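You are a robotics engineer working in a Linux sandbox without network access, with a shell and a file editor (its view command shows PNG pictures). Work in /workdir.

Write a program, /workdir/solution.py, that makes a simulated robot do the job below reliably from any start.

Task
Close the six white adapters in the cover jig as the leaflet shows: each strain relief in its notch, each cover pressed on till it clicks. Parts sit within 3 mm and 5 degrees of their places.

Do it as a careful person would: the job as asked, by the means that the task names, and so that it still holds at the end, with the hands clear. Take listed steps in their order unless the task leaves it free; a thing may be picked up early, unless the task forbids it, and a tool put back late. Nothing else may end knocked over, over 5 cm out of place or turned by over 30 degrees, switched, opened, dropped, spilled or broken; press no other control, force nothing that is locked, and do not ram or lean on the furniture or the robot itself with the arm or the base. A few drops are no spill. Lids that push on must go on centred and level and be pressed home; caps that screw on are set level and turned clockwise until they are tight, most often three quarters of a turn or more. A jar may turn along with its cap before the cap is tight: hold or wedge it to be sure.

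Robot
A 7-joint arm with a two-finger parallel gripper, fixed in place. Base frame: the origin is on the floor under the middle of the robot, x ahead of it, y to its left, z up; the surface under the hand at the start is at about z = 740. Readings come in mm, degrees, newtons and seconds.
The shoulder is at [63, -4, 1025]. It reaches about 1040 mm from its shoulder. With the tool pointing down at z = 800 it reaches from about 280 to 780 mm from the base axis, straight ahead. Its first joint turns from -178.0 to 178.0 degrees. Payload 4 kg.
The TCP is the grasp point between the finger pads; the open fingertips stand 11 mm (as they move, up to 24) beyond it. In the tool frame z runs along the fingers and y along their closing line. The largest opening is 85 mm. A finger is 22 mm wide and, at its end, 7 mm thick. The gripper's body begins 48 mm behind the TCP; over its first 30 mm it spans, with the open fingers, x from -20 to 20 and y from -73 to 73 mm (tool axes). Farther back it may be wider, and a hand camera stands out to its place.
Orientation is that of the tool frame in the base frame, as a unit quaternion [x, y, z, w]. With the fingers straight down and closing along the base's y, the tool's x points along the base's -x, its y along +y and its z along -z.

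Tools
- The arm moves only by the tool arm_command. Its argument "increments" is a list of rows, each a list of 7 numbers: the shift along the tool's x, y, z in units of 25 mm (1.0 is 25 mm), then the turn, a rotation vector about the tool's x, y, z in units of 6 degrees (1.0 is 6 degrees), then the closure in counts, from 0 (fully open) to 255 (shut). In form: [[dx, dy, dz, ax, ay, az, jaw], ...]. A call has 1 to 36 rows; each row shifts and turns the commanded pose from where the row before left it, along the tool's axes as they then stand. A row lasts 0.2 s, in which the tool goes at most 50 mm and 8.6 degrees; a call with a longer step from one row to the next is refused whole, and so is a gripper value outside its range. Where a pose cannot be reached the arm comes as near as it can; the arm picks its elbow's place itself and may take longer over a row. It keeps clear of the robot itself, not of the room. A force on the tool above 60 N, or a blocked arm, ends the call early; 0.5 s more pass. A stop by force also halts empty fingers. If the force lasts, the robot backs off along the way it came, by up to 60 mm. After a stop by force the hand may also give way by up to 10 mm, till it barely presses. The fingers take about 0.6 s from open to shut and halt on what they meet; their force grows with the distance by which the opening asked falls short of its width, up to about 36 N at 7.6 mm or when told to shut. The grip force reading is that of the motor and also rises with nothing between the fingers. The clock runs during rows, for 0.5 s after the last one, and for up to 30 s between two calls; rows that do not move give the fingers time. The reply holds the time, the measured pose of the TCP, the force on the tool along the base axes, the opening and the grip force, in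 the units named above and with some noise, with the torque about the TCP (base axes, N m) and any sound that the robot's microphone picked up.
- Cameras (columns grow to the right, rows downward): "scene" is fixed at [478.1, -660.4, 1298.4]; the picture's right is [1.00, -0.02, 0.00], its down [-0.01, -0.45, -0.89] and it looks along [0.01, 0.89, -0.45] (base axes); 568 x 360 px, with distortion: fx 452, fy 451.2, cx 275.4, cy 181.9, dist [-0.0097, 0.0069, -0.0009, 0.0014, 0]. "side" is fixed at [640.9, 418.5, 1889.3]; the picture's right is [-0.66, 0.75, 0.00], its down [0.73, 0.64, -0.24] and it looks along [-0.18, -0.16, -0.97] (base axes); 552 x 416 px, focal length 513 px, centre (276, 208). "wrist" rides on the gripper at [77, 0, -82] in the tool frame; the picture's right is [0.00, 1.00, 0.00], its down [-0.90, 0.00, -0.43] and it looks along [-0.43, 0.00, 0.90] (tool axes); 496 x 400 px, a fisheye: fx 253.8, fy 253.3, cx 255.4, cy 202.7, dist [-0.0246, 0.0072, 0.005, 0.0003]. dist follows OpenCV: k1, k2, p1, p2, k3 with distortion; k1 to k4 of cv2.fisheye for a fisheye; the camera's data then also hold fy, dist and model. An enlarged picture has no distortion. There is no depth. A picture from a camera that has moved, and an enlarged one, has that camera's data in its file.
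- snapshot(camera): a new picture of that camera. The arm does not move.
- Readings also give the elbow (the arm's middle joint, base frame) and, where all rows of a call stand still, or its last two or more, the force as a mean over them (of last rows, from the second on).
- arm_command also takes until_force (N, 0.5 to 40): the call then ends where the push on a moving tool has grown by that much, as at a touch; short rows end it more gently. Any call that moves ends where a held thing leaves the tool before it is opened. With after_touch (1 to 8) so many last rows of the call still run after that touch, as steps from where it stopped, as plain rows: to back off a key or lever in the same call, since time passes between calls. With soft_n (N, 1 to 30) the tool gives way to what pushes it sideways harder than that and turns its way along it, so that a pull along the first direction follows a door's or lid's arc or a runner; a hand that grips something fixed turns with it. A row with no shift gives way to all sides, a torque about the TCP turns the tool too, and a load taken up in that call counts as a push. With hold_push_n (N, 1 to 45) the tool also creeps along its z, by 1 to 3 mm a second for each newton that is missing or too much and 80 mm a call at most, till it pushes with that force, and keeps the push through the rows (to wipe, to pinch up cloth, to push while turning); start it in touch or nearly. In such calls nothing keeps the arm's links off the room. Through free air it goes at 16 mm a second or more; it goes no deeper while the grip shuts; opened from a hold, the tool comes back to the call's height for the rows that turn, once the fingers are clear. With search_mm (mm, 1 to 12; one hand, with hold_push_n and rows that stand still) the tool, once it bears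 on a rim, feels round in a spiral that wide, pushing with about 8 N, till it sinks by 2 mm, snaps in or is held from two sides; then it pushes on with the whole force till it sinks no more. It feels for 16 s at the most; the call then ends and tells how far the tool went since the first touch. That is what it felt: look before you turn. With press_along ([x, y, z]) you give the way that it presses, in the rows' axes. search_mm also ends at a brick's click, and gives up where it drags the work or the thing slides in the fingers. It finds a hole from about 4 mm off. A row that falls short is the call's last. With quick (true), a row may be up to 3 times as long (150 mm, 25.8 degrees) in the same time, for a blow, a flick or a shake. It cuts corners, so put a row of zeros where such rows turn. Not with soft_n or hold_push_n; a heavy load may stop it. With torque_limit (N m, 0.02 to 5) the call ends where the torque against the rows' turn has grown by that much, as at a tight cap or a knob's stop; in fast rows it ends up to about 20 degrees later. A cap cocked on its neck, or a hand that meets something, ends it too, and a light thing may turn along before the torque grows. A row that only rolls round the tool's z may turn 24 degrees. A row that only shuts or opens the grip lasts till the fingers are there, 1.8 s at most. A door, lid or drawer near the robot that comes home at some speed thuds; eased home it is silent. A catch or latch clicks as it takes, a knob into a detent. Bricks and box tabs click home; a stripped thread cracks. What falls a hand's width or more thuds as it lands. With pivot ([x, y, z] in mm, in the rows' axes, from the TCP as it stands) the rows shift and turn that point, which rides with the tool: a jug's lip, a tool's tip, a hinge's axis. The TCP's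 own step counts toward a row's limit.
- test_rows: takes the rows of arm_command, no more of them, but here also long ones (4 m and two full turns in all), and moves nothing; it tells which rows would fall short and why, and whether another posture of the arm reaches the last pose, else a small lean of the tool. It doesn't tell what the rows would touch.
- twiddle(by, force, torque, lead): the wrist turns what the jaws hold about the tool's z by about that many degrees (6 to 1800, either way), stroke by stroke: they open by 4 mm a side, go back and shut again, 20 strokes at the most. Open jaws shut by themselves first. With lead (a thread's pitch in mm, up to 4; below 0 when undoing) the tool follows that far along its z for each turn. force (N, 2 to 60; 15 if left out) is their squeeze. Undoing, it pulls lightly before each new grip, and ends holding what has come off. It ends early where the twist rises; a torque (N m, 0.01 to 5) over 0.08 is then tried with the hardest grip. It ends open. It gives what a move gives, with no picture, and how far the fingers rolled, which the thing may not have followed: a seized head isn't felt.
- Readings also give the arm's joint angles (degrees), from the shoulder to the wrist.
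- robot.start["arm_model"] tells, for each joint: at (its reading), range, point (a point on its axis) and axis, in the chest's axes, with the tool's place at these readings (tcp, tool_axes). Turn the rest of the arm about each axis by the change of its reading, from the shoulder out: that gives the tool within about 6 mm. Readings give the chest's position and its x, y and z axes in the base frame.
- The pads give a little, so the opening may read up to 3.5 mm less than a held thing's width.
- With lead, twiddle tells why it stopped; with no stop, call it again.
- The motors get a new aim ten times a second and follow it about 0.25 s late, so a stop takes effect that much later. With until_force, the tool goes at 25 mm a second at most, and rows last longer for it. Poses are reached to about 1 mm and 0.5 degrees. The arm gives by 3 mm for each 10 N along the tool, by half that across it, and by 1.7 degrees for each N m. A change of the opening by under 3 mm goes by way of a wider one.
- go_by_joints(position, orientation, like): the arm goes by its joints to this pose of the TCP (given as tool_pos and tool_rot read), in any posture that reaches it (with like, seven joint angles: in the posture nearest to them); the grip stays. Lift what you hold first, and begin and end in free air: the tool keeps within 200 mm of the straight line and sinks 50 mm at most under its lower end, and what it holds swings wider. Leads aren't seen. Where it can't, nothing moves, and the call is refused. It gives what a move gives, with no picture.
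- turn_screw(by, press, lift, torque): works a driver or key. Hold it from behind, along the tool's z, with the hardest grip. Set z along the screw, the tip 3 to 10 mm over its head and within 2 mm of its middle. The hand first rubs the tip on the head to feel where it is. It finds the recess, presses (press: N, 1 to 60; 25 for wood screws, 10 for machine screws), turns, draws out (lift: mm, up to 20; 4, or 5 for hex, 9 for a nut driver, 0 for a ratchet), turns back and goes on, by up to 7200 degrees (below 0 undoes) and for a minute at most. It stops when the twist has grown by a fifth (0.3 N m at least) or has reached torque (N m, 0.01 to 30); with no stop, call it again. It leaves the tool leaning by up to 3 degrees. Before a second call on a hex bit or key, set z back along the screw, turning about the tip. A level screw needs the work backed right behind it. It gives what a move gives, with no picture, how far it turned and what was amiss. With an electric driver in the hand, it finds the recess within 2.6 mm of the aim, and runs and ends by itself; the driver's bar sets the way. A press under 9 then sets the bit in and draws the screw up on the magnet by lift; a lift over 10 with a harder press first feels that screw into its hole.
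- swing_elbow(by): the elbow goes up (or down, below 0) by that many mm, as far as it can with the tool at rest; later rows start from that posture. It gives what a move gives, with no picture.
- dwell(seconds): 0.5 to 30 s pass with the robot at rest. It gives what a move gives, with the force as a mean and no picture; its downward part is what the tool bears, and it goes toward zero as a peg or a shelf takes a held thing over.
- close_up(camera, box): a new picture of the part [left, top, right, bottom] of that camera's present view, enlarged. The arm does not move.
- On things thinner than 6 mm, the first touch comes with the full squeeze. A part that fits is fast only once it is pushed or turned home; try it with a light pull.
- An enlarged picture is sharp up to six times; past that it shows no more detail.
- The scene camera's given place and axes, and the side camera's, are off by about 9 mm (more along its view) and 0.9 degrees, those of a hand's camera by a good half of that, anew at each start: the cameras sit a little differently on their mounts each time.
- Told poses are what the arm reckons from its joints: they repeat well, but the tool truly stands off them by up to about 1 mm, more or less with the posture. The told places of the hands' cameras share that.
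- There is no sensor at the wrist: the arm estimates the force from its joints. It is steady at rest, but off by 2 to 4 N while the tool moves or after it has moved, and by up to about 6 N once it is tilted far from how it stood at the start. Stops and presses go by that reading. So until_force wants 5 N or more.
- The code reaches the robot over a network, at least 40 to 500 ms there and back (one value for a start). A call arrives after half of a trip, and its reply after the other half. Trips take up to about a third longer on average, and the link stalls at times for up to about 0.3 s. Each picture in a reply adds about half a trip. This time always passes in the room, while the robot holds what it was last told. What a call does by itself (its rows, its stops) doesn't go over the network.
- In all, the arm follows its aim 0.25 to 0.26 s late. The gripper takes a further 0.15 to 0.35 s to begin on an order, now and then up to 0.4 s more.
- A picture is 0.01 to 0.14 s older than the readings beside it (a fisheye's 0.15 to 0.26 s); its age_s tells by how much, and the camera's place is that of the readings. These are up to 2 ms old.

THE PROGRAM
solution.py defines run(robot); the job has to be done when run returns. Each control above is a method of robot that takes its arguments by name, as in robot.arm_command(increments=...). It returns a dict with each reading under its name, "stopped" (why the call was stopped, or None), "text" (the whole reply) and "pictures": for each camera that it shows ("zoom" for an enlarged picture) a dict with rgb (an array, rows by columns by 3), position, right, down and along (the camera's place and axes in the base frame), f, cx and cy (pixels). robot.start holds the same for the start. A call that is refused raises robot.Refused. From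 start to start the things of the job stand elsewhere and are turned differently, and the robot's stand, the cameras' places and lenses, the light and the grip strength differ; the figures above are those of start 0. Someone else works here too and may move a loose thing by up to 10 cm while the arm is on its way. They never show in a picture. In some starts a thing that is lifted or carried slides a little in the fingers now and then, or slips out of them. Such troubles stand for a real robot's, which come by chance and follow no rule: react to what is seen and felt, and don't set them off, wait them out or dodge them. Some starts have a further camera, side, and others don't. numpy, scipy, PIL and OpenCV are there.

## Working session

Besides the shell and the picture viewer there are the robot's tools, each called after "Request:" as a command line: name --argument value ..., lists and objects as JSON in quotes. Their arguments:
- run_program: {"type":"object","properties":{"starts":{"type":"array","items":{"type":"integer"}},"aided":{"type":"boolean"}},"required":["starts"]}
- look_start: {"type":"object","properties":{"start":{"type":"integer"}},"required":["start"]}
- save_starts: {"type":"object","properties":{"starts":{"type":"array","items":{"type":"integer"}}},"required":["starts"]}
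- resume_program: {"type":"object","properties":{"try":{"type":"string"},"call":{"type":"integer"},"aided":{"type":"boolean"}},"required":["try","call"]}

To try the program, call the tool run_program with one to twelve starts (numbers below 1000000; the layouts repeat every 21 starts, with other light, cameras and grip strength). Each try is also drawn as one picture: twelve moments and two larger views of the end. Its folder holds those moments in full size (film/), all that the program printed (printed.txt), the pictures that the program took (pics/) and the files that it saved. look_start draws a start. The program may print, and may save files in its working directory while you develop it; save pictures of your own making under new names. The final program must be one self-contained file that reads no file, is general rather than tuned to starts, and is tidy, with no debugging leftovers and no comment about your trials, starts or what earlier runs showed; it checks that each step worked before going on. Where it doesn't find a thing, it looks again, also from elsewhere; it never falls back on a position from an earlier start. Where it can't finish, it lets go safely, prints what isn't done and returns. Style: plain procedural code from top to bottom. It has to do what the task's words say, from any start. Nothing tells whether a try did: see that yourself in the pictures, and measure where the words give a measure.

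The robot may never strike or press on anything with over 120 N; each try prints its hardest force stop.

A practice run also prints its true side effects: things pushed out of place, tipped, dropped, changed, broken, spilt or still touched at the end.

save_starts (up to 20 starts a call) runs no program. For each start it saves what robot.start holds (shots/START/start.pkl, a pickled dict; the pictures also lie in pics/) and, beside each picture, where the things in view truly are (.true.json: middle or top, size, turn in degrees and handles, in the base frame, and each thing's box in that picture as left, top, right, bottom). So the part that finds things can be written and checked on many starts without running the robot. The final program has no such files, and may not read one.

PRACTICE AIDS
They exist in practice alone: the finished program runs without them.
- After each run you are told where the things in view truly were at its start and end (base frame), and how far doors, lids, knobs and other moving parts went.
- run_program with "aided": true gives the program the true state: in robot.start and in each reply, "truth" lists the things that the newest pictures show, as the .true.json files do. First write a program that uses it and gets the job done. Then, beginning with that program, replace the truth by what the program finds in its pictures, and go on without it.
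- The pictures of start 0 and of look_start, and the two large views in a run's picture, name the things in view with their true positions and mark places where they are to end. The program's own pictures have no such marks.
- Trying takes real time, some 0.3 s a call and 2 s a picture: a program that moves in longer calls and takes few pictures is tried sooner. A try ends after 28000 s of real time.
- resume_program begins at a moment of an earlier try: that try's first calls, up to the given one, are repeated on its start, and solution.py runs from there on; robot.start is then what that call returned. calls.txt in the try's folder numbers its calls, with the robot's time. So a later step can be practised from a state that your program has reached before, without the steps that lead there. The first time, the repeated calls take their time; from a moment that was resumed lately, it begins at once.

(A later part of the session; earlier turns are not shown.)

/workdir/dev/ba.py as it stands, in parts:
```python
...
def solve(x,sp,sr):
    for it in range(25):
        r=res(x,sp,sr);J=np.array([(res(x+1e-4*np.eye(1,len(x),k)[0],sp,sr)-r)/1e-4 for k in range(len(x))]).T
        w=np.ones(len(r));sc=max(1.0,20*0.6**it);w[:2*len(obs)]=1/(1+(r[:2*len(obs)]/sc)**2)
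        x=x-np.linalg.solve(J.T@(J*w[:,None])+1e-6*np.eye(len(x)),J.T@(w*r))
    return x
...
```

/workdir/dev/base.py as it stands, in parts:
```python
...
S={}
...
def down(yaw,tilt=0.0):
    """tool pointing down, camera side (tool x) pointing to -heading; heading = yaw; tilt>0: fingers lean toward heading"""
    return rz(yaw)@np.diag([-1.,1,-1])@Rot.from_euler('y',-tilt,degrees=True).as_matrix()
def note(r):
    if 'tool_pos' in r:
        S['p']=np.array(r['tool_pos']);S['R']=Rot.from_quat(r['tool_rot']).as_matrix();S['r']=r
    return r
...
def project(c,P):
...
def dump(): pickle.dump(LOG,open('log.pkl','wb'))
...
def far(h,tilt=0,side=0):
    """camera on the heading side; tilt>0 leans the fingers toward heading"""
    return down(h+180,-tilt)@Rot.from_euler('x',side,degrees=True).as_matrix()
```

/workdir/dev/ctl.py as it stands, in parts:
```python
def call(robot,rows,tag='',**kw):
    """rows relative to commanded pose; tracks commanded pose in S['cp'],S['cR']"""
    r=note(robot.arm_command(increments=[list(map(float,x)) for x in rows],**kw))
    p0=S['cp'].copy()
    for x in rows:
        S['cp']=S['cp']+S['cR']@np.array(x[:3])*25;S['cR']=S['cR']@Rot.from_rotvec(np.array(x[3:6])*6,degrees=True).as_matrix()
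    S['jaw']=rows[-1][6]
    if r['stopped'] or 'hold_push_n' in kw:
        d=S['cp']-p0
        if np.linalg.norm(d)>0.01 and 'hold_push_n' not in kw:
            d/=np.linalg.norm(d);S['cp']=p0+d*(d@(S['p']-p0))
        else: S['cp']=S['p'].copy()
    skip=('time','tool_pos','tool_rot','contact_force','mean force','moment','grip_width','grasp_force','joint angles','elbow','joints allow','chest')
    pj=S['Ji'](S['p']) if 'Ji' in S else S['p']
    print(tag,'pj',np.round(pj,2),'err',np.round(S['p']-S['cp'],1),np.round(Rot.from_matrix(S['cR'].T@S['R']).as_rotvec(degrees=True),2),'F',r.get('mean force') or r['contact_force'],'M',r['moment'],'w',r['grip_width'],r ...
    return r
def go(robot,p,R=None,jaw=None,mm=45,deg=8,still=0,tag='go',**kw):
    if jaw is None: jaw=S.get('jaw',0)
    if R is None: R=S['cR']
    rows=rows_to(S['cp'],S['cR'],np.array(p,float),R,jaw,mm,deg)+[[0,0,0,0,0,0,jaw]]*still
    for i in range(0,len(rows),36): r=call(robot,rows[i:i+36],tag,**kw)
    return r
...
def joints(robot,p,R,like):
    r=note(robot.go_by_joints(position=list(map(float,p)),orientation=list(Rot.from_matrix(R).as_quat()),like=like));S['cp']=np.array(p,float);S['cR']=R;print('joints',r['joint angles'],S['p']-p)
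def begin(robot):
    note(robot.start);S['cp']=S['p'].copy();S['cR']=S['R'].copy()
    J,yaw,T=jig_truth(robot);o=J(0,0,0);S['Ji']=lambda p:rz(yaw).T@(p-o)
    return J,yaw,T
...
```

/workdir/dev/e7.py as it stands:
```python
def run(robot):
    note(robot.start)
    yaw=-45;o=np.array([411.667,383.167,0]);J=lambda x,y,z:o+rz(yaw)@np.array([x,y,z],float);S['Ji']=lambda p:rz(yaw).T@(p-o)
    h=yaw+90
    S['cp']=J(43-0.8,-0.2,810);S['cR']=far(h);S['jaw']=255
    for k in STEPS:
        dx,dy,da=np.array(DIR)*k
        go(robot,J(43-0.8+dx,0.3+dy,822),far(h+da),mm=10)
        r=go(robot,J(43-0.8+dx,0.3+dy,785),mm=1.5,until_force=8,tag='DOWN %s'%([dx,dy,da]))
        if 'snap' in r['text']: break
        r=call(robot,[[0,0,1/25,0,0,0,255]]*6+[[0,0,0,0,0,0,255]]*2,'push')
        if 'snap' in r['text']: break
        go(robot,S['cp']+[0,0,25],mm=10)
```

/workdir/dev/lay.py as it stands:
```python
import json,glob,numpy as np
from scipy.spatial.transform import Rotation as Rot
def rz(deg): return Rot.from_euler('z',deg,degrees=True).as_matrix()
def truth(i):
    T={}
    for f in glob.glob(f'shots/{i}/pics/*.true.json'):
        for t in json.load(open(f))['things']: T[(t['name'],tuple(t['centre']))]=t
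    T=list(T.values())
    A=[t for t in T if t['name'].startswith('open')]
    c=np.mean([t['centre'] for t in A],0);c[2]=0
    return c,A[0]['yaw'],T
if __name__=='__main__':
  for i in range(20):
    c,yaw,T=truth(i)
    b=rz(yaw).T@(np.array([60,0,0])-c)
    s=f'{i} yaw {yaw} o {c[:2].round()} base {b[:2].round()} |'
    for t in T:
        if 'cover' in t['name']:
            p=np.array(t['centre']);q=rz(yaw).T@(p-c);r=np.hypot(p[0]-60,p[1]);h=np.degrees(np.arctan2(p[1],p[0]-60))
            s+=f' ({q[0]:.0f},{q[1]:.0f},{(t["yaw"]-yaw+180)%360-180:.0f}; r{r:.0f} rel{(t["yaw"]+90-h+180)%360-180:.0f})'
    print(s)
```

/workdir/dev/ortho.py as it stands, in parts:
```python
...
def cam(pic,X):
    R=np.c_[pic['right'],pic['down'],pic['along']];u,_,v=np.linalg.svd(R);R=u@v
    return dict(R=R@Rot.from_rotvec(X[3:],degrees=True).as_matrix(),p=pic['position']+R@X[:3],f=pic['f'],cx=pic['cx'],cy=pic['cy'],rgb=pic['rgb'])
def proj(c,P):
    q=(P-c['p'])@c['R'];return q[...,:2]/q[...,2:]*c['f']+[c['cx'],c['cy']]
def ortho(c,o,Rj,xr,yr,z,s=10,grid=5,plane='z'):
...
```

View /workdir/my/a.png

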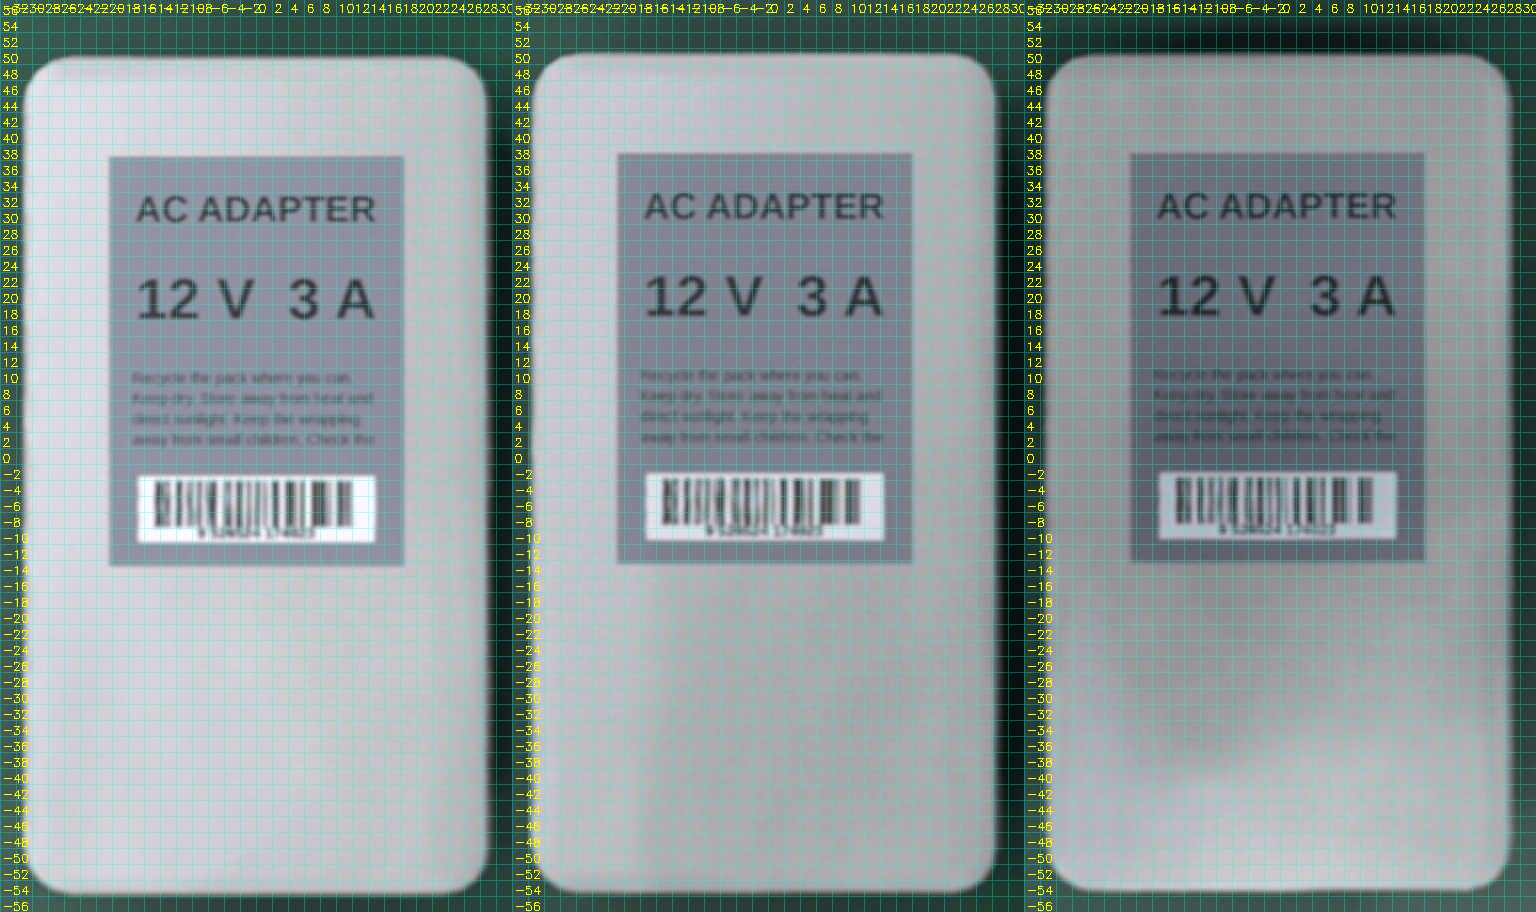

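```bash
cd /workdir; cat > my/leaf.py <<'E'
import sys;sys.path.insert(0,'dev')
from ortho import *
from lay import truth
A=pickle.load(open('runs/015_start1/log.pkl','rb'))
o,yaw,T=truth(1);Rj=rz(yaw)
print([t for t in T if 'cover' in t['name']][0])
a=cam(A[8]['pic'],np.zeros(6));b=cam(A[9]['pic'],np.zeros(6))
def ray(c,u): d=c['R']@[(u[0]-c['cx'])/c['f'],(u[1]-c['cy'])/c['f'],1];return d/np.linalg.norm(d)
def tri(u,v):
    M=0;r=0
    for c,w in((a,u),(b,v)):
        d=ray(c,w);Q=np.eye(3)-np.outer(d,d);M=M+Q;r=r+Q@c['p']
    return Rj.T@(np.linalg.solve(M,r)-o)
BL=tri((168,245),(97,301));BR=tri((391,358),(519,292));TL=tri((228,36),(37,36));print(BL,BR,TL,np.linalg.norm(BL-BR),np.linalg.norm(BL-TL),TL-BL)
for u in((473,327),(391,358),(418,303)):
    d=ray(a,u);print(Rj.T@(a['p']+d*(BR[2]-a['p'][2])/d[2]-o))
import base
X,D=pickle.load(open('my/disc.pkl','rb'))
ims=[]
for l in A[10:15]:
    c=cam(l['pic'],X);p=dict(l['pic']);p.update(position=c['p'],right=c['R'][:,0],down=c['R'][:,1],along=c['R'][:,2])
    xs,ys=np.meshgrid(np.arange(-600,600,1.5),np.arange(330,-300,-1.5));P=np.stack([xs,ys,0*xs+741],-1).reshape(-1,3)@Rj.T+o
    uv=base.project(p,P).reshape(*xs.shape,2).astype(np.float32);im=cv2.remap(p['rgb'],uv[...,0],uv[...,1],1)[:,:,::-1].copy()
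    for x in range(-600,600,100): cv2.line(im,(int((x+600)/1.5),0),(int((x+600)/1.5),420),(255,255,0),1)
    for y in range(-300,330,100): cv2.line(im,(0,int((330-y)/1.5)),(800,int((330-y)/1.5)),(255,255,0),1)
    ims.append(im)
cv2.imwrite('my/a.png',np.vstack([np.hstack(ims[:2]),np.hstack(ims[2:4])]))
E
python3 my/leaf.py
```

```text
{'name': 'white adapter cover', 'centre': [52.0, 554.0, 749.0], 'size': [58.0, 104.0, 19.0], 'yaw': 23.0, 'tilt': 0, 'foot_top_z': [740.0, 759.0], 'box': [175, 143, 196, 162]}
[-185.111  101.62   736.332] [235.98  122.036 752.656] [-193.992  202.567 1022.938] 421.9018272296957 303.99403655939403 [ -8.881 100.947 286.606]
[232.865 248.036 752.656]
[236.069 116.064 752.656]
[156.357 239.207 752.656]
```

View /workdir/my/a.png

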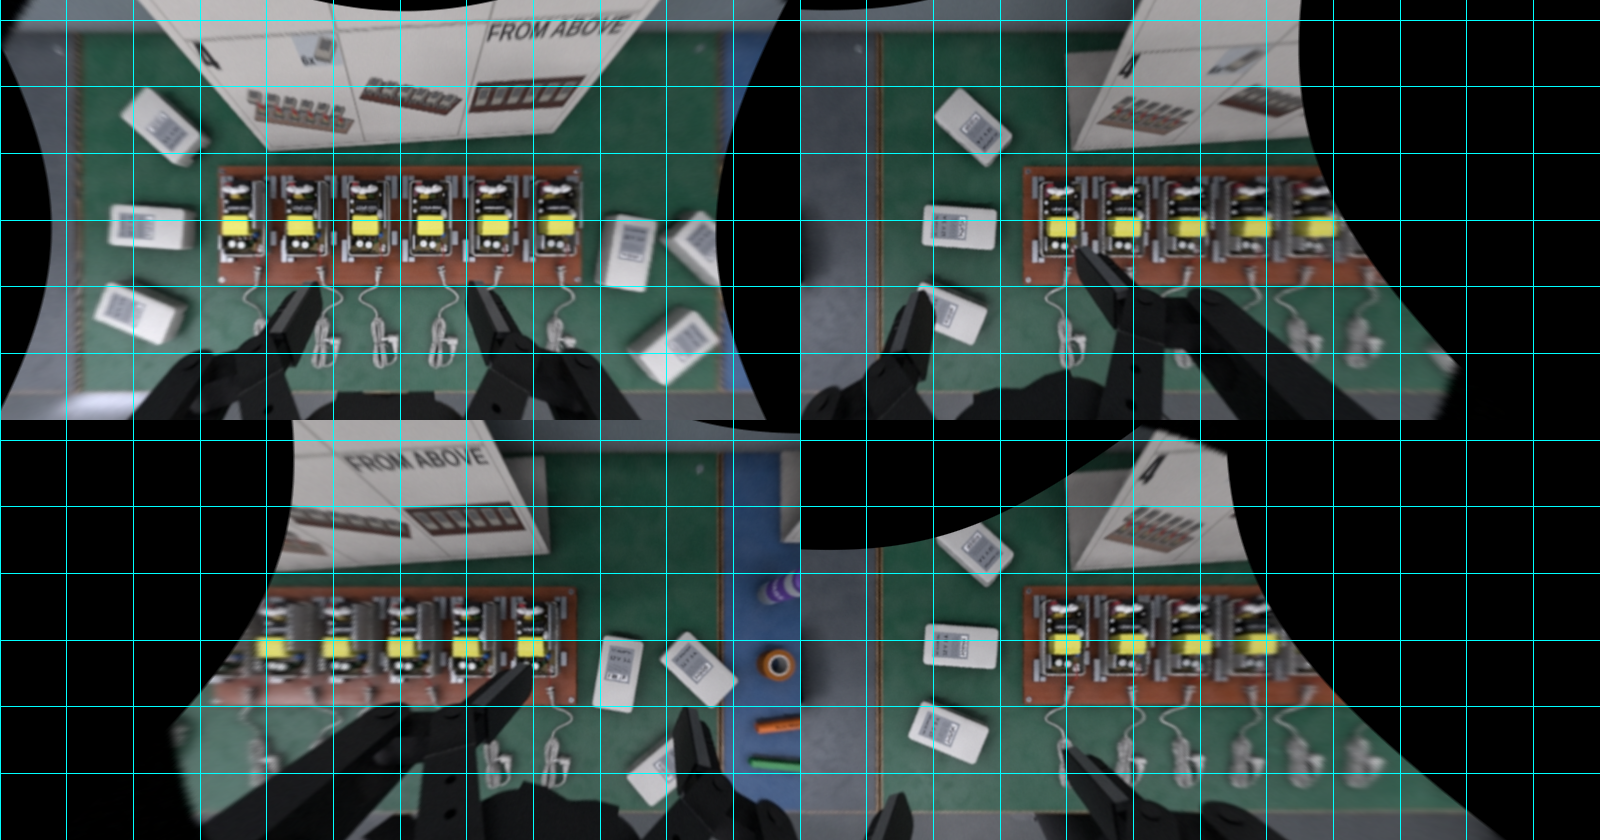

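```bash
cd /workdir; cat runs/015_start1/pics/035_zoom.json; echo; head -c 1200 runs/015_start1/calls.txt; python3 - <<'E'
import pickle,numpy as np
from scipy.spatial.transform import Rotation as Rot
np.set_printoptions(precision=3,suppress=True,linewidth=150)
for f in('runs/015_start1/log.pkl','runs/006_start1/log.pkl'):
  L=[l for l in pickle.load(open(f,'rb')) if l['tag'] in('cal','cover','over')]
  print({k:v for k,v in L[-1]['pic'].items() if k!='rgb'})
  for l in L:
    c=l['pic'];R=np.c_[c['right'],c['down'],c['along']]
    print(l['p'],R.T@(c['position']-l['p']),Rot.from_matrix(l['R'].T@R).as_euler('ZYX',degrees=True))
E
```

```text
{"position": [52.9, 554.7, 919.2], "right": [0.9217, 0.3878, 0.0038], "down": [0.3474, -0.8302, 0.436], "along": [0.1722, -0.4006, -0.8999], "f": 479.6, "cx": 254.9, "cy": 539.0, "age_s": 0.252}
1 5.1 s go_by_joints
2 7.2 s arm_command
3 7.4 s close_up
4 7.8 s close_up
5 10.2 s arm_command
6 10.5 s close_up
7 10.9 s close_up
8 14.6 s arm_command
9 14.9 s close_up
10 15.3 s close_up
11 17.4 s arm_command
12 17.7 s close_up
13 18.1 s close_up
14 21.3 s arm_command
15 21.6 s close_up
16 22.0 s close_up
17 24.1 s arm_command
18 24.4 s snapshot
19 27.2 s arm_command
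20 27.4 s snapshot
21 31.6 s arm_command
22 31.9 s snapshot
23 36.3 s arm_command
24 36.5 s snapshot
25 41.1 s arm_command
26 41.5 s snapshot
27 45.9 s arm_command
28 46.3 s close_up
29 48.0 s arm_command
30 48.3 s close_up
31 50.0 s arm_command
32 50.3 s close_up
33 52.2 s arm_command
34 52.6 s close_up
35 54.5 s arm_command
36 56.6 s arm_command
37 56.9 s close_up
38 58.7 s arm_command
39 59.0 s close_up
40 60.7 s arm_command
41 61.1 s close_up
42 63.1 s arm_command
43 63.4 s close_up
44 65.2 s arm_command
45 69.6 s arm_command
46 69.9 s close_up
47 71.7 s arm_command
48 72.0 s close_up
49 73.7 s arm_command
50 74.0 s close_up
51 75.9 s arm_command
52 76.2 s close_up
53 78.7 s arm_command
{'position': array([650.7,  85.6, 910.9]), 'right': array([ 0.573, -0.82 ,  0.003]), 'down': array([-0.739, -0.515,  0.433]), 'along': array([-0.354, -0.251, -0.901]), 'f': 456.6, 'cx': 480.9, 'cy': 482.0, 'age_s': 0.228}
[369.3 340.7 949.5] [  -0.013  -34.669 -107.459] [ 89.943   0.101 -25.433]
[171.  567.  959.4] [   0.481  -34.85  -107.431] [ 90.02    0.031 -25.517]
[617.  121.  959.5] [  -0.045  -34.812 -107.12 ] [ 89.818  -0.03  -25.482]
[101.1 552.8 959. ] [  -0.019  -34.47  -107.876] [ 89.993  -0.039 -25.538]
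[581.4  70.6 960.2] [  -0.198  -34.476 -107.454] [ 90.004   0.125 -25.496]
[ 82.4 483.5 837.2] [   0.733  -33.607 -107.394] [ 90.028   0.027 -25.564]
[ 60.9 536.  827.5] [   0.53   -34.037 -107.172] [ 90.034   0.037 -25.569]
[ 30.8 479.6 827.7] [   0.531  -34.218 -107.564] [ 89.891   0.034 -25.553]
[122.7 518.1 827.6] [   0.437  -33.891 -107.519] [ 89.926  -0.009 -25.629]
[202.8 570.3 837.5] [   0.518  -33.881 -107.723] [ 89.867   0.046 -25.471]
[165.4 613.2 827.1] [   1.017  -34.018 -107.548] [ 89.944   0.069 -25.539]
[153.  550.5 827.3] [   0.659  -33.553 -107.904] [ 89.85    0.063 -25.556]
[228.6 615.9 827.3] [   1.069  -33.55  -107.786] [ 89.946  -0.013 -25.601]
[544.8  71.5 839.6] [  -0.481  -34.486 -107.581] [ 89.967   0.083 -25.546]
[591.4 104.6 829. ] [  -0.128  -34.175 -107.348] [ 89.964   0.086 -25.563]
[529.7 122.7 829.5] [   0.421  -34.505 -107.659] [ 89.933   0.077 -25.52 ]
[587.3  40.8 829. ] [  -0.136  -34.453 -107.458] [ 89.953   0.104 -25.544]
{'position': array([395.4, 314.5, 953.2]), 'right': array([ 0.691, -0.721,  0.052]), 'down': array([-0.674, -0.669, -0.314]), 'along': array([ 0.261,  0.182, -0.948]), 'f': 707.9, 'cx': 269.2, 'cy': 164.5, 'age_s': 0.253}
[399.  310.  899.2] [   0.222  -34.337 -107.631] [ 89.903   0.032 -25.49 ]
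[400.  310.8 830.7] [   0.36   -34.315 -107.761] [ 90.072   0.112 -25.476]
[369.  340.9 829.5] [   0.381  -34.694 -107.593] [ 89.964   0.037 -25.507]
[433.2 276.8 830. ] [   0.053  -34.502 -107.6  ] [ 89.855   0.072 -25.517]
[377.7 288.6 829.8] [   0.181  -34.515 -107.931] [ 89.883   0.093 -25.513]
[420.8 332.5 829.8] [   0.256  -34.091 -107.733] [ 89.909   0.081 -25.444]
[413.6 324.4 841.3] [   0.658  -33.899 -107.339] [ 89.925  -0.019 -25.556]
[428.6 338.4 839.5] [   0.438  -33.997 -107.256] [ 89.941  -0.078 -25.527]
[413.2 324.2 839.7] [   0.232  -34.822 -107.603] [ 89.949  -0.002 -25.525]
[413.5 324.3 839.5] [  -0.232  -34.592 -107.389] [ 89.971   0.052 -25.372]
[428.2 339.  840.1] [  -0.588  -34.227 -107.338] [ 89.959   0.051 -25.363]
[399.5 310.  840.4] [   0.465  -35.019 -107.3  ] [ 89.968  -0.015 -25.504]
[399.7 310.8 839.6] [   0.174  -34.073 -107.627] [ 89.94    0.109 -25.523]
[399.9 309.6 840.1] [   0.207  -34.639 -107.441] [ 90.029   0.071 -25.52 ]
[400.2 310.9 839.6] [   0.539  -34.32  -107.371] [ 89.98    0.048 -25.583]
[399.6 310.8 840.7] [   0.303  -35.004 -107.063] [ 89.888   0.002 -25.487]
```

```bash
cd /workdir; cat > dev/e9.py <<'E'
def run(robot):
    J,yaw,T=begin(robot)
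    joints(robot,J(0,-150,900),far(yaw+90),[45,20,0,90,0,70,0])
    def look():
        r=robot.close_up(camera='wrist',box=[200,100,300,200]);c=r['pictures']['zoom'];R=np.c_[c['right'],c['down'],c['along']]
        print('   pic',r.get('time'),r.get('tool_pos'),c['position'],np.round(R.T@(c['position']-np.array(r.get('tool_pos',S['p']))),2),list(r) if 'k' not in S else '');S['k']=1
    for x,y,z,h in((-215,-150,830,0),(-215,-60,830,0),(215,-60,830,0),(215,-150,830,0),(215,-150,830,80)):
        r=go(robot,J(x,y,z),far(yaw+90+h));print('   move',r['time'],r['tool_pos'])
        look();look()
        r=note(robot.dwell(seconds=2));print('   dwell',r['time'],r['tool_pos']);look()
E
cat dev/base.py dev/ctl.py dev/e9.py > solution.py
```

```text
(no output)
```

Request:
run_program --starts '[1]' --aided true

```text
start 1: the program ran to its end; ended at 38 s after 26 calls; force stops 0; side effects: none; picture: runs/016_start1/film.png
truly, at the start (base frame, mm): open white adapter middle [260.0, 535.0, 764.0], turned -45.0 degrees; open white adapter middle [320.0, 474.0, 764.0], turned -45.0 degrees; open white adapter middle [381.0, 414.0, 764.0], turned -45.0 degrees; open white adapter middle [442.0, 353.0, 764.0], turned -45.0 degrees; open white adapter middle [503.0, 292.0, 764.0], turned -45.0 degrees; open white adapter middle [564.0, 231.0, 764.0], turned -45.0 degrees; white strain relief middle [212.0, 472.0, 753.0], turned -57.0 degrees; white strain relief middle [276.0, 407.0, 753.0], turned -35.0 degrees; white strain relief middle [334.0, 350.0, 753.0], turned -53.0 degrees; white strain relief middle [399.0, 285.0, 753.0], turned -31.0 degrees; white strain relief middle [455.0, 228.0, 753.0], turned -55.0 degrees; white strain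 relief middle [520.0, 164.0, 753.0], turned -36.0 degrees; white adapter cover middle [52.0, 554.0, 749.0], turned 23.0 degrees; white adapter cover middle [151.0, 629.0, 749.0], turned 41.0 degrees; white adapter cover middle [266.0, 717.0, 749.0], turned -177.0 degrees; white adapter cover middle [608.0, 117.0, 749.0], turned -55.0 degrees
truly, at the end (base frame, mm): open white adapter middle [260.0, 535.0, 764.0], turned -45.0 degrees; open white adapter middle [320.0, 474.0, 764.0], turned -45.0 degrees; open white adapter middle [381.0, 414.0, 764.0], turned -45.0 degrees; open white adapter middle [442.0, 353.0, 764.0], turned -45.0 degrees; open white adapter middle [503.0, 292.0, 764.0], turned -45.0 degrees; open white adapter middle [564.0, 231.0, 764.0], turned -45.0 degrees; white strain relief middle [212.0, 472.0, 753.0], turned -57.0 degrees; white strain relief middle [276.0, 407.0, 753.0], turned -35.0 degrees; white strain relief middle [334.0, 350.0, 753.0], turned -53.0 degrees; white strain relief middle [399.0, 285.0, 753.0], turned -31.0 degrees; white strain relief middle [455.0, 228.0, 753.0], turned -55.0 degrees; white strain relief middle [520.0, 164.0, 753.0], turned -36.0 degrees; white adapter cover middle [52.0, 554.0, 749.0], turned 23.0 degrees; white adapter cover middle [151.0, 629.0, 749.0], turned 41.0 degrees; white adapter cover middle [266.0, 717.0, 749.0], turned -177.0 degrees; white adapter cover middle [608.0, 117.0, 749.0], turned -55.0 degrees
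joints [35.4, 20.4, -16.6, 112.8, 7.8, 47.9, -11.3] [ 0.19935051 -0.30064949  0.2       ]
go pj [-214.89 -149.93  829.8 ] err [ 0.1 -0.  -0.2] [-0.21 -0.09 -0.03] F [0.6, 0.1, 0.4] M [0.04, 0.08, -0.06] w 85.2 0.0 []
   move 8.0 [153.7, 429.1, 829.8]
   pic None None [208.5 483.9 912.2] [   0.25  -34.4  -107.76] ['stopped', 'text', '4.56 times; it has an f, cx and cy of its own', 'truth', 'pictures']
   pic None None [208.6 483.9 912.2] [   0.31  -34.48 -107.79] 
   dwell 11.6 [153.9, 429.0, 829.9]
   pic None None [208.6 483.9 912.2] [ 1.0000e-01 -3.4460e+01 -1.0766e+02] 
go pj [-214.75  -59.7   829.5 ] err [ 0.4  0.  -0.5] [-0.12 -0.3  -0.03] F [-0.4, -0.5, 0.4] M [0.08, -0.08, 0.05] w 85.2 0.0 []
   move 13.2 [217.6, 492.8, 829.5]
   pic None None [272.5 547.6 911.9] [   0.36  -34.37 -107.82] 
   pic None None [272.3 547.4 912.1] [   0.36  -34.14 -107.85] 
   dwell 16.9 [217.4, 492.6, 829.9]
   pic None None [272.3 547.4 912.1] [   0.35  -34.55 -107.61] 
go pj [213.83 -59.21 830.2 ] err [-0.3  1.4  0.2] [-0.11 -0.04 -0.03] F [0.4, -0.4, -0.5] M [0.05, 0.19, 0.01] w 85.2 0.1 []
   move 20.9 [521.0, 190.1, 830.2]
   pic None None [575.9 245.2 912.3] [   0.22  -34.72 -107.63] 
   pic None None [575.8 245.1 912.2] [   0.2   -34.62 -107.49] 
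   dwell 24.5 [521.0, 189.9, 830.1]
   pic None None [575.8 245.1 912.3] [ 5.0000e-02 -3.4670e+01 -1.0772e+02] 
go pj [ 213.97 -149.72  830.7 ] err [-0.5  0.9  0.7] [-0.11 -0.04 -0.03] F [1.2, 1.4, 0.1] M [-0.12, 0.26, 0.09] w 85.2 0.0 []
   move 26.3 [457.1, 126.0, 830.7]
   pic None None [511.8 180.6 912.2] [   0.38  -34.54 -106.87] 
   pic None None [511.9 180.7 912.1] [   0.36  -34.66 -106.86] 
   dwell 29.9 [457.4, 126.0, 829.7]
   pic None None [511.9 180.7 912.1] [   0.16  -34.06 -107.66] 
go pj [ 215.03 -149.65  830.3 ] err [0.3 0.2 0.3] [ 0.26 -0.   -0.33] F [0.0, 0.2, 0.1] M [-0.12, 0.2, 0.02] w 85.2 0.0 []
   move 33.4 [457.9, 125.3, 830.3]
   pic None None [414.4 188.9 912.4] [   0.81  -34.2  -107.28] 
   pic None None [414.3 189.1 912.4] [   0.8   -34.41 -107.37] 
   dwell 37.1 [457.7, 125.7, 830.2]
   pic None None [414.3 189.1 912.4] [   0.73  -33.95 -107.27]
```

```bash
cd /workdir; cut -c1-330 runs/016*/printed.txt
```

```text
joints [35.4, 20.4, -16.6, 112.8, 7.8, 47.9, -11.3] [ 0.19935051 -0.30064949  0.2       ]
go pj [-214.89 -149.93  829.8 ] err [ 0.1 -0.  -0.2] [-0.21 -0.09 -0.03] F [0.6, 0.1, 0.4] M [0.04, 0.08, -0.06] w 85.2 0.0 []
   move 8.0 [153.7, 429.1, 829.8]
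   pic None None [208.5 483.9 912.2] [   0.25  -34.4  -107.76] ['stopped', 'text', '4.56 times; it has an f, cx and cy of its own', 'truth', 'pictures']
   pic None None [208.6 483.9 912.2] [   0.31  -34.48 -107.79] 
   dwell 11.6 [153.9, 429.0, 829.9]
   pic None None [208.6 483.9 912.2] [ 1.0000e-01 -3.4460e+01 -1.0766e+02] 
go pj [-214.75  -59.7   829.5 ] err [ 0.4  0.  -0.5] [-0.12 -0.3  -0.03] F [-0.4, -0.5, 0.4] M [0.08, -0.08, 0.05] w 85.2 0.0 []
   move 13.2 [217.6, 492.8, 829.5]
   pic None None [272.5 547.6 911.9] [   0.36  -34.37 -107.82] 
   pic None None [272.3 547.4 912.1] [   0.36  -34.14 -107.85] 
   dwell 16.9 [217.4, 492.6, 829.9]
   pic None None [272.3 547.4 912.1] [   0.35  -34.55 -107.61] 
go pj [213.83 -59.21 830.2 ] err [-0.3  1.4  0.2] [-0.11 -0.04 -0.03] F [0.4, -0.4, -0.5] M [0.05, 0.19, 0.01] w 85.2 0.1 []
   move 20.9 [521.0, 190.1, 830.2]
   pic None None [575.9 245.2 912.3] [   0.22  -34.72 -107.63] 
   pic None None [575.8 245.1 912.2] [   0.2   -34.62 -107.49] 
   dwell 24.5 [521.0, 189.9, 830.1]
   pic None None [575.8 245.1 912.3] [ 5.0000e-02 -3.4670e+01 -1.0772e+02] 
go pj [ 213.97 -149.72  830.7 ] err [-0.5  0.9  0.7] [-0.11 -0.04 -0.03] F [1.2, 1.4, 0.1] M [-0.12, 0.26, 0.09] w 85.2 0.0 []
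   move 26.3 [457.1, 126.0, 830.7]
   pic None None [511.8 180.6 912.2] [   0.38  -34.54 -106.87] 
   pic None None [511.9 180.7 912.1] [   0.36  -34.66 -106.86] 
   dwell 29.9 [457.4, 126.0, 829.7]
   pic None None [511.9 180.7 912.1] [   0.16  -34.06 -107.66] 
go pj [ 215.03 -149.65  830.3 ] err [0.3 0.2 0.3] [ 0.26 -0.   -0.33] F [0.0, 0.2, 0.1] M [-0.12, 0.2, 0.02] w 85.2 0.0 []
   move 33.4 [457.9, 125.3, 830.3]
   pic None None [414.4 188.9 912.4] [   0.81  -34.2  -107.28] 
   pic None None [414.3 189.1 912.4] [   0.8   -34.41 -107.37] 
   dwell 37.1 [457.7, 125.7, 830.2]
   pic None None [414.3 189.1 912.4] [   0.73  -33.95 -107.27] 
```

```bash
cd /workdir; cat > my/rel.py <<'E'
import sys;sys.path.insert(0,'dev')
from ortho import *
from lay import truth
X,D=pickle.load(open('my/disc.pkl','rb'))
o,yaw,T=truth(1);Rj=rz(yaw)
RL=[t for t in T if 'relief' in t['name']]
ims=[]
for f in('004','006','008'):
  for l in pickle.load(open(f'runs/{f}_start1/log.pkl','rb')):
    if 'dist' in l['pic']: continue
    c=cam(l['pic'],X)
    for t in RL:
        P=np.array(t['centre']);uv=proj(c,P);d=P-c['p']
        if 50<uv.min() and uv.max()<446 and np.hypot(*d[:2])<0.3*abs(d[2]):
            print(f,l['tag'],d,c['f']/abs(d[2]))
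            im=ortho(c,P*[1,1,0],rz(t['yaw']),(-10,10),(-16,16),753.5,s=14,grid=0);g=im.astype(float)+6
            ch=np.clip(255-800*abs(np.log(g[...,1]/g[...,2])),0,255).astype(np.uint8)
            ims.append(np.vstack([ortho(c,P*[1,1,0],rz(t['yaw']),(-10,10),(-16,16),753.5,s=14,grid=2),cv2.cvtColor(ch,cv2.COLOR_GRAY2BGR)]))
cv2.imwrite('my/a.png',np.hstack(ims[:7]))
E
python3 my/rel.py
```

```text
004  [  22.915   14.039 -167.626] 8.347763793953101
004  [  22.917   13.94  -167.824] 8.789574829971189
```

View /workdir/my/a.png

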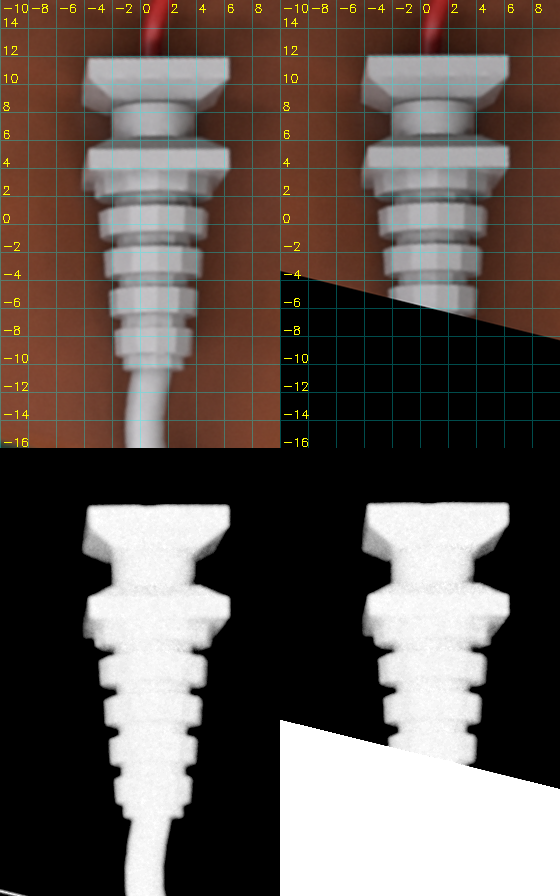

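```bash
mkdir -p /workdir/src; cd /workdir; cat > src/main.py <<'E'
"""Close the six adapters in the cover jig: first all strain reliefs, then all covers.

Lengths are in mm, angles in degrees. A pose is [x, y, z, heading, tilt, roll].
Poses are reckoned in the jig's frame: its origin is the middle of the plate's top,
x points toward the leaflet, y to the left and z up. Each part has its x toward the
end that faces the leaflet when it is fitted. The hand has its origin at the TCP,
x toward its camera and z toward the wrist; a tilt leans the fingertips forward.
"""
import itertools

import cv2
import numpy as np
from scipy.optimize import least_squares
from scipy.spatial.transform import Rotation

# The jig and what stands round it.
TABLE_IN_BASE = 740.0
TABLE = -8.0
PITCH = 86.0
LEAFLET_WIDTH, LEAFLET_HEIGHT, LEAFLET_LEAN = 420.0, 297.0, 20.0

# An adapter, from the middle of its foot. The bright capacitor tops serve as marks.
TRANSFORMER = np.array([-9.5, 2.7, 32.0])
MARKS = np.array([[-34.62, 10.55, 26.43], [-36.04, -1.7, 26.43], [23, 22, 22.32], [10, 22, 22.32]])
MARK_RADII = (4.25, 4.25, 2.3, 2.3)
RELIEF_SEAT = np.array([-51.0, -16.0, 17.4, 0, 0, 0])
COVER_SEAT = np.array([0.0, 0.0, 37.7, 0, 0, 0])

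# A strain relief, from the middle of its groove: places along it and its half widths there.
RELIEF_OUTLINE = ((-17.6, -16.7, -5.5, -5.4, -3.9, -3.85, -2.4, -1.2, 1.2, 2.4, 3.85),
                  (2.1, 2.5, 3.7, 4.2, 4.2, 4.85, 4.85, 2.8, 2.8, 4.85, 4.85))
FLANGE = 4.85
RELIEF_BITE = 2.7

# A cover, from the middle of its top. Boxes are (back, front, half width).
COVER_LENGTH, COVER_WIDTH, COVER_HEIGHT = 104.0, 58.0, 19.0
LABEL = (-11.0, 39.0, 18.0)
BARCODE = (-8.0, 0.0, 14.5)
CARRY_HEIGHT = 74.0

# The arm and the hand.
SHOULDER_IN_BASE = np.array([60.0, 0.0, 1025.0])
UPPER_ARM, FOREARM, HAND_LENGTH = 420.8, 314.4, 309.5
FLIP = np.array([0.0, 0, 0, 0, 0, 180])
JAW_OPEN, JAW_COVER, JAW_RELIEF, JAW_SHUT = 0, 20, 195, 255
COVER_OPENING = 79.0
TILTS = (0, 8, 16, 22, 28, 33, 38, 43, 48)

state = {}


class Setback(Exception):
    """A step did not go as it should."""


# ---------------------------------------------------------------- poses

def make(x=0.0, y=0.0, z=0.0, heading=0.0, tilt=0.0, roll=0.0):
    return np.array([x, y, z, heading, tilt, roll], float)


def wrap(angle):
    return (angle + 180.0) % 360.0 - 180.0


def axes(pose):
    angles = (pose[..., 3:] * [1, -1, 1]).reshape(-1, 3)
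    return Rotation.from_euler("ZYX", angles, degrees=True).as_matrix().reshape(pose.shape[:-1] + (3, 3))


def pose_from(position, matrix):
    angles = Rotation.from_matrix(matrix.reshape(-1, 3, 3)).as_euler("ZYX", degrees=True)
    return np.concatenate([position, angles.reshape(np.shape(position)) * [1, -1, 1]], -1)


def join(outer, inner):
    """The pose of something that has the pose inner within the frame outer."""
    matrix = axes(outer)
    return pose_from(outer[..., :3] + (matrix @ inner[..., :3, None])[..., 0], matrix @ axes(inner))


def inverse(pose):
    matrix = axes(pose).T
    return pose_from(-matrix @ pose[:3], matrix)


def within(frame, pose):
    return join(inverse(frame), pose)


def placed(pose, points):
    return pose[:3] + np.asarray(points, float) @ axes(pose).T


def raised(pose, by):
    return pose + make(z=by)


def at_height(pose, z):
    return raised(pose, z - pose[2])


def apart(a, b):
    return np.hypot(a[0] - b[0], a[1] - b[1])


def lean(pose):
    return np.degrees(np.arccos(np.clip(axes(pose)[2, 2], -1, 1)))


def shoulder():
    return placed(inverse(state["jig"]), SHOULDER_IN_BASE)


def azimuth(pose):
    x, y, _ = shoulder()
    return np.degrees(np.arctan2(pose[1] - y, pose[0] - x))


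def between(start, goal, step=40.0, swing=7.5):
    """Poses after start up to goal, turning the way that keeps the wrist off its stop."""
    start, goal = start.copy(), goal.copy()
    for pose in (start, goal):
        pose[3] = azimuth(pose) + wrap(pose[3] - azimuth(pose))
    change = goal - start
    count = max(1, np.linalg.norm(change[:3]) / step, np.linalg.norm(change[3:]) / swing)
    return start + np.linspace(0, 1, int(np.ceil(count)) + 1)[1:, None] * change


# ---------------------------------------------------------------- room for the arm

def tip_reach(opening):
    """How far the fingertips stand beyond the TCP."""
    return np.sqrt(57.5 ** 2 - (opening / 2 - 5.6) ** 2) - 33.0


def hand_balls(opening, held=None):
    """The hand, and a cover held at that pose, as balls (x, y, z, radius)."""
    tip, half = -tip_reach(opening), opening / 2
    balls = [(0, 0, 65, 25), (80, 0, 88, 28), (0, 0, HAND_LENGTH, 55)]
    balls += [(0, 0, z, 42) for z in range(115, 270, 35)]
    for side in (-1, 1):
        balls += [(x, side * (half + 3.5), tip + z, 4) for x in (-8, 0, 8) for z in (4, 12)]
        balls += [(0, side * (half + 5), tip + 30, 13), (0, side * (half + 14), tip + 55, 17),
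                  (0, side * 50, 63, 23), (-44, side * 8, 72, 16), (55, side * 20, 143, 32)]
    if held is not None:
        corners = [(x, y, -9.5) for x in (-44, 0, 44) for y in (-21, 21)]
        balls += [(*point, 10) for point in placed(held, corners)]
    return np.array(balls, float)


def obstacles(covers=()):
    """What stands on the table, as boxes (pose of the middle, half sizes)."""
    boxes = [(make(-11, 0, -4), (86, 263, 4)), (make(state["wall"] + 100, 0, 0), (100, 2000, 2000))]
    for adapter in state["adapters"]:
        boxes += [(raised(adapter, 19), (52, 29, 19)), (raised(adapter, 5), (60, 39, 5))]
    behind = make(100, 0, LEAFLET_HEIGHT / 2 - 50)
    boxes.append((join(state["leaflet"], behind), (100, state["leaflet width"] / 2, LEAFLET_HEIGHT / 2 + 50)))
    for cover in covers:
        boxes.append((join(cover, make(z=-COVER_HEIGHT / 2)), (COVER_LENGTH / 2, COVER_WIDTH / 2, COVER_HEIGHT / 2)))
    return boxes


def distance_to(boxes, points):
    nearest = np.full(points.shape[:-1], np.inf)
    for pose, half in boxes:
        beyond = np.abs((points - pose[:3]) @ axes(pose)) - half
        distance = np.linalg.norm(np.maximum(beyond, 0), axis=-1) + np.minimum(beyond.max(-1), 0)
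        nearest = np.minimum(nearest, distance)
    return nearest


def angle_about(axis, start, end):
    return np.degrees(np.arctan2((np.cross(start, end) * axis).sum(-1), (start * end).sum(-1)))


def slack(poses, balls, boxes):
    """For each hand pose the least margin of reach, wrist joints and clearance; below 0 it won't do."""
    matrix = axes(poses)
    wrist = poses[:, :3] + HAND_LENGTH * matrix[:, :, 2]
    out = wrist - shoulder()
    span = np.linalg.norm(out, axis=1)
    out /= span[:, None]
    hinge = np.cross([0, 0, 1], out)
    hinge /= np.linalg.norm(hinge, axis=1)[:, None]
    bend = np.arccos(np.clip((FOREARM ** 2 + span ** 2 - UPPER_ARM ** 2) / (2 * FOREARM * span), -1, 1))
    forearm = np.cos(bend)[:, None] * out + np.sin(bend)[:, None] * np.cross(hinge, out)
    fingers = -matrix[:, :, 2]
    wrist_hinge = np.cross(forearm, fingers)
    wrist_bend = np.degrees(np.arccos(np.clip((forearm * fingers).sum(1), -1, 1)))
    margins = [UPPER_ARM + FOREARM - 10 - span, span - 270, wrist_bend - 12, 112 - wrist_bend,
               150 - np.abs(angle_about(forearm, hinge, wrist_hinge)),
               160 - np.abs(angle_about(fingers, wrist_hinge, matrix[:, :, 1]))]
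    centres = poses[:, None, :3] + balls[:, :3] @ matrix.transpose(0, 2, 1)
    arm = wrist[:, None] - np.array([60, 120, 180])[:, None] * forearm[:, None]
    margins += [(distance_to(boxes, centres) - balls[:, 3] - 4).min(1), (distance_to(boxes, arm) - 55).min(1),
                (centres[..., 2] - balls[:, 3] - TABLE - 1).min(1)]
    return np.min(margins, 0)


def route(start, goal, covers=(), held=None):
    """Waypoints that go up, across and down to goal, and the least margin on the way across."""
    height = max(start[2], goal[2], CARRY_HEIGHT)
    first, last = at_height(start, height), at_height(goal, height)
    ways = [[first, last]]
    for back, tilt in itertools.product((0, -70), (90, 30, 15, 0) if held is None else (90,)):
        drawn_in = [make(min(p[0], back), *p[1:4], min(p[4], tilt), p[5]) for p in (first, last)]
        ways += [[first, drawn_in[0], last], [first, drawn_in[1], last], [first, *drawn_in, last]]
    balls, boxes = hand_balls(85.0, held), obstacles(covers)
    best = None
    for way in ways:
        poses = np.vstack([between(a, b, 20.0) for a, b in zip(way, way[1:])])
        margin = slack(poses, balls, boxes).min()
        if best is None or margin > best[1] + 1:
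            best = way + [goal], margin
        if margin >= 0:
            break
    return best


# ---------------------------------------------------------------- moving

def note(reply):
    """Keep the newest readings and count the clicks that were heard."""
    if "tool_pos" in reply:
        tool = pose_from(reply["tool_pos"], Rotation.from_quat(reply["tool_rot"]).as_matrix())
        state["hand"] = join(tool, FLIP)
        state["opening"] = reply["grip_width"]
    heard = " ".join(line for line in reply["text"].splitlines() if line.startswith("heard"))
    state["clicks"] += "snap" in heard or "click" in heard
    return reply


def hand():
    return within(state["jig"], state["hand"])


def move(goals, step=40.0, still=1, force=None):
    """Go through the goals in straight lines. Returns why the arm stopped early, or None."""
    rows, here = [], hand()
    for goal in goals:
        if np.abs(within(here, goal)).max() < 0.2:
            continue
        for pose in between(here, goal, step):
            change = within(join(here, FLIP), join(pose, FLIP))
            spin = Rotation.from_matrix(axes(change)).as_rotvec(degrees=True)
            rows.append([*(change[:3] / 25), *(spin / 6)])
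            here = pose
        rows.append([0] * 6)
    rows = [[*map(float, row), state["jaw"]] for row in rows + [[0] * 6] * still]
    guard = {} if force is None else {"until_force": force}
    for first in range(0, len(rows), 36):
        reply = note(state["robot"].arm_command(increments=rows[first:first + 36], **guard))
        if reply["stopped"]:
            return reply["stopped"]
    return None


def go(goals, step=40.0, force=None):
    """A move that has to arrive."""
    stopped = move(goals, step, force=force)
    if np.linalg.norm(hand()[:3] - goals[-1][:3]) > (2 if stopped else 8):
        raise Setback(f"the hand did not get where it should ({stopped})")


def travel(goal, held=None):
    way, margin = route(hand(), goal, state["loose covers"], held)
    if margin < -12:
        raise Setback("there is no free way for the hand")
    go(way, 40.0 if held is None else 30.0)


def sink(goal, heights):
    """Come down to goal by way of these heights over it; each stage takes out the last one's error."""
    for height in heights:
        go([raised(goal, height)], 4.0, force=9)


def press(goal, force, step=1.5):
    """Go down toward goal and past it till the hand pushes that hard. Returns its height over goal."""
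    move([raised(goal, -force / 2 - 2)], step, still=0, force=force)
    return hand()[2] - goal[2]


def grip(jaw):
    state["jaw"] = jaw
    move([], still=2)


def holding():
    return state["jaw"] == JAW_SHUT and state["opening"] > 3


def rise():
    go([at_height(hand(), max(hand()[2] + 10, CARRY_HEIGHT + 10))], 20.0)


def take_posture(pose):
    """Go by the joints to pose, elbow up and wrist untwisted."""
    robot = state["robot"]
    tool = join(join(state["jig"], pose), FLIP)
    aim = {"position": tool[:3].tolist(), "orientation": Rotation.from_matrix(axes(tool)).as_quat().tolist()}
    try:
        note(robot.go_by_joints(like=[float(wrap(azimuth(pose) + state["jig"][3])), 10, 0, 95, 0, 75, 0], **aim))
    except robot.Refused:
        go([pose])


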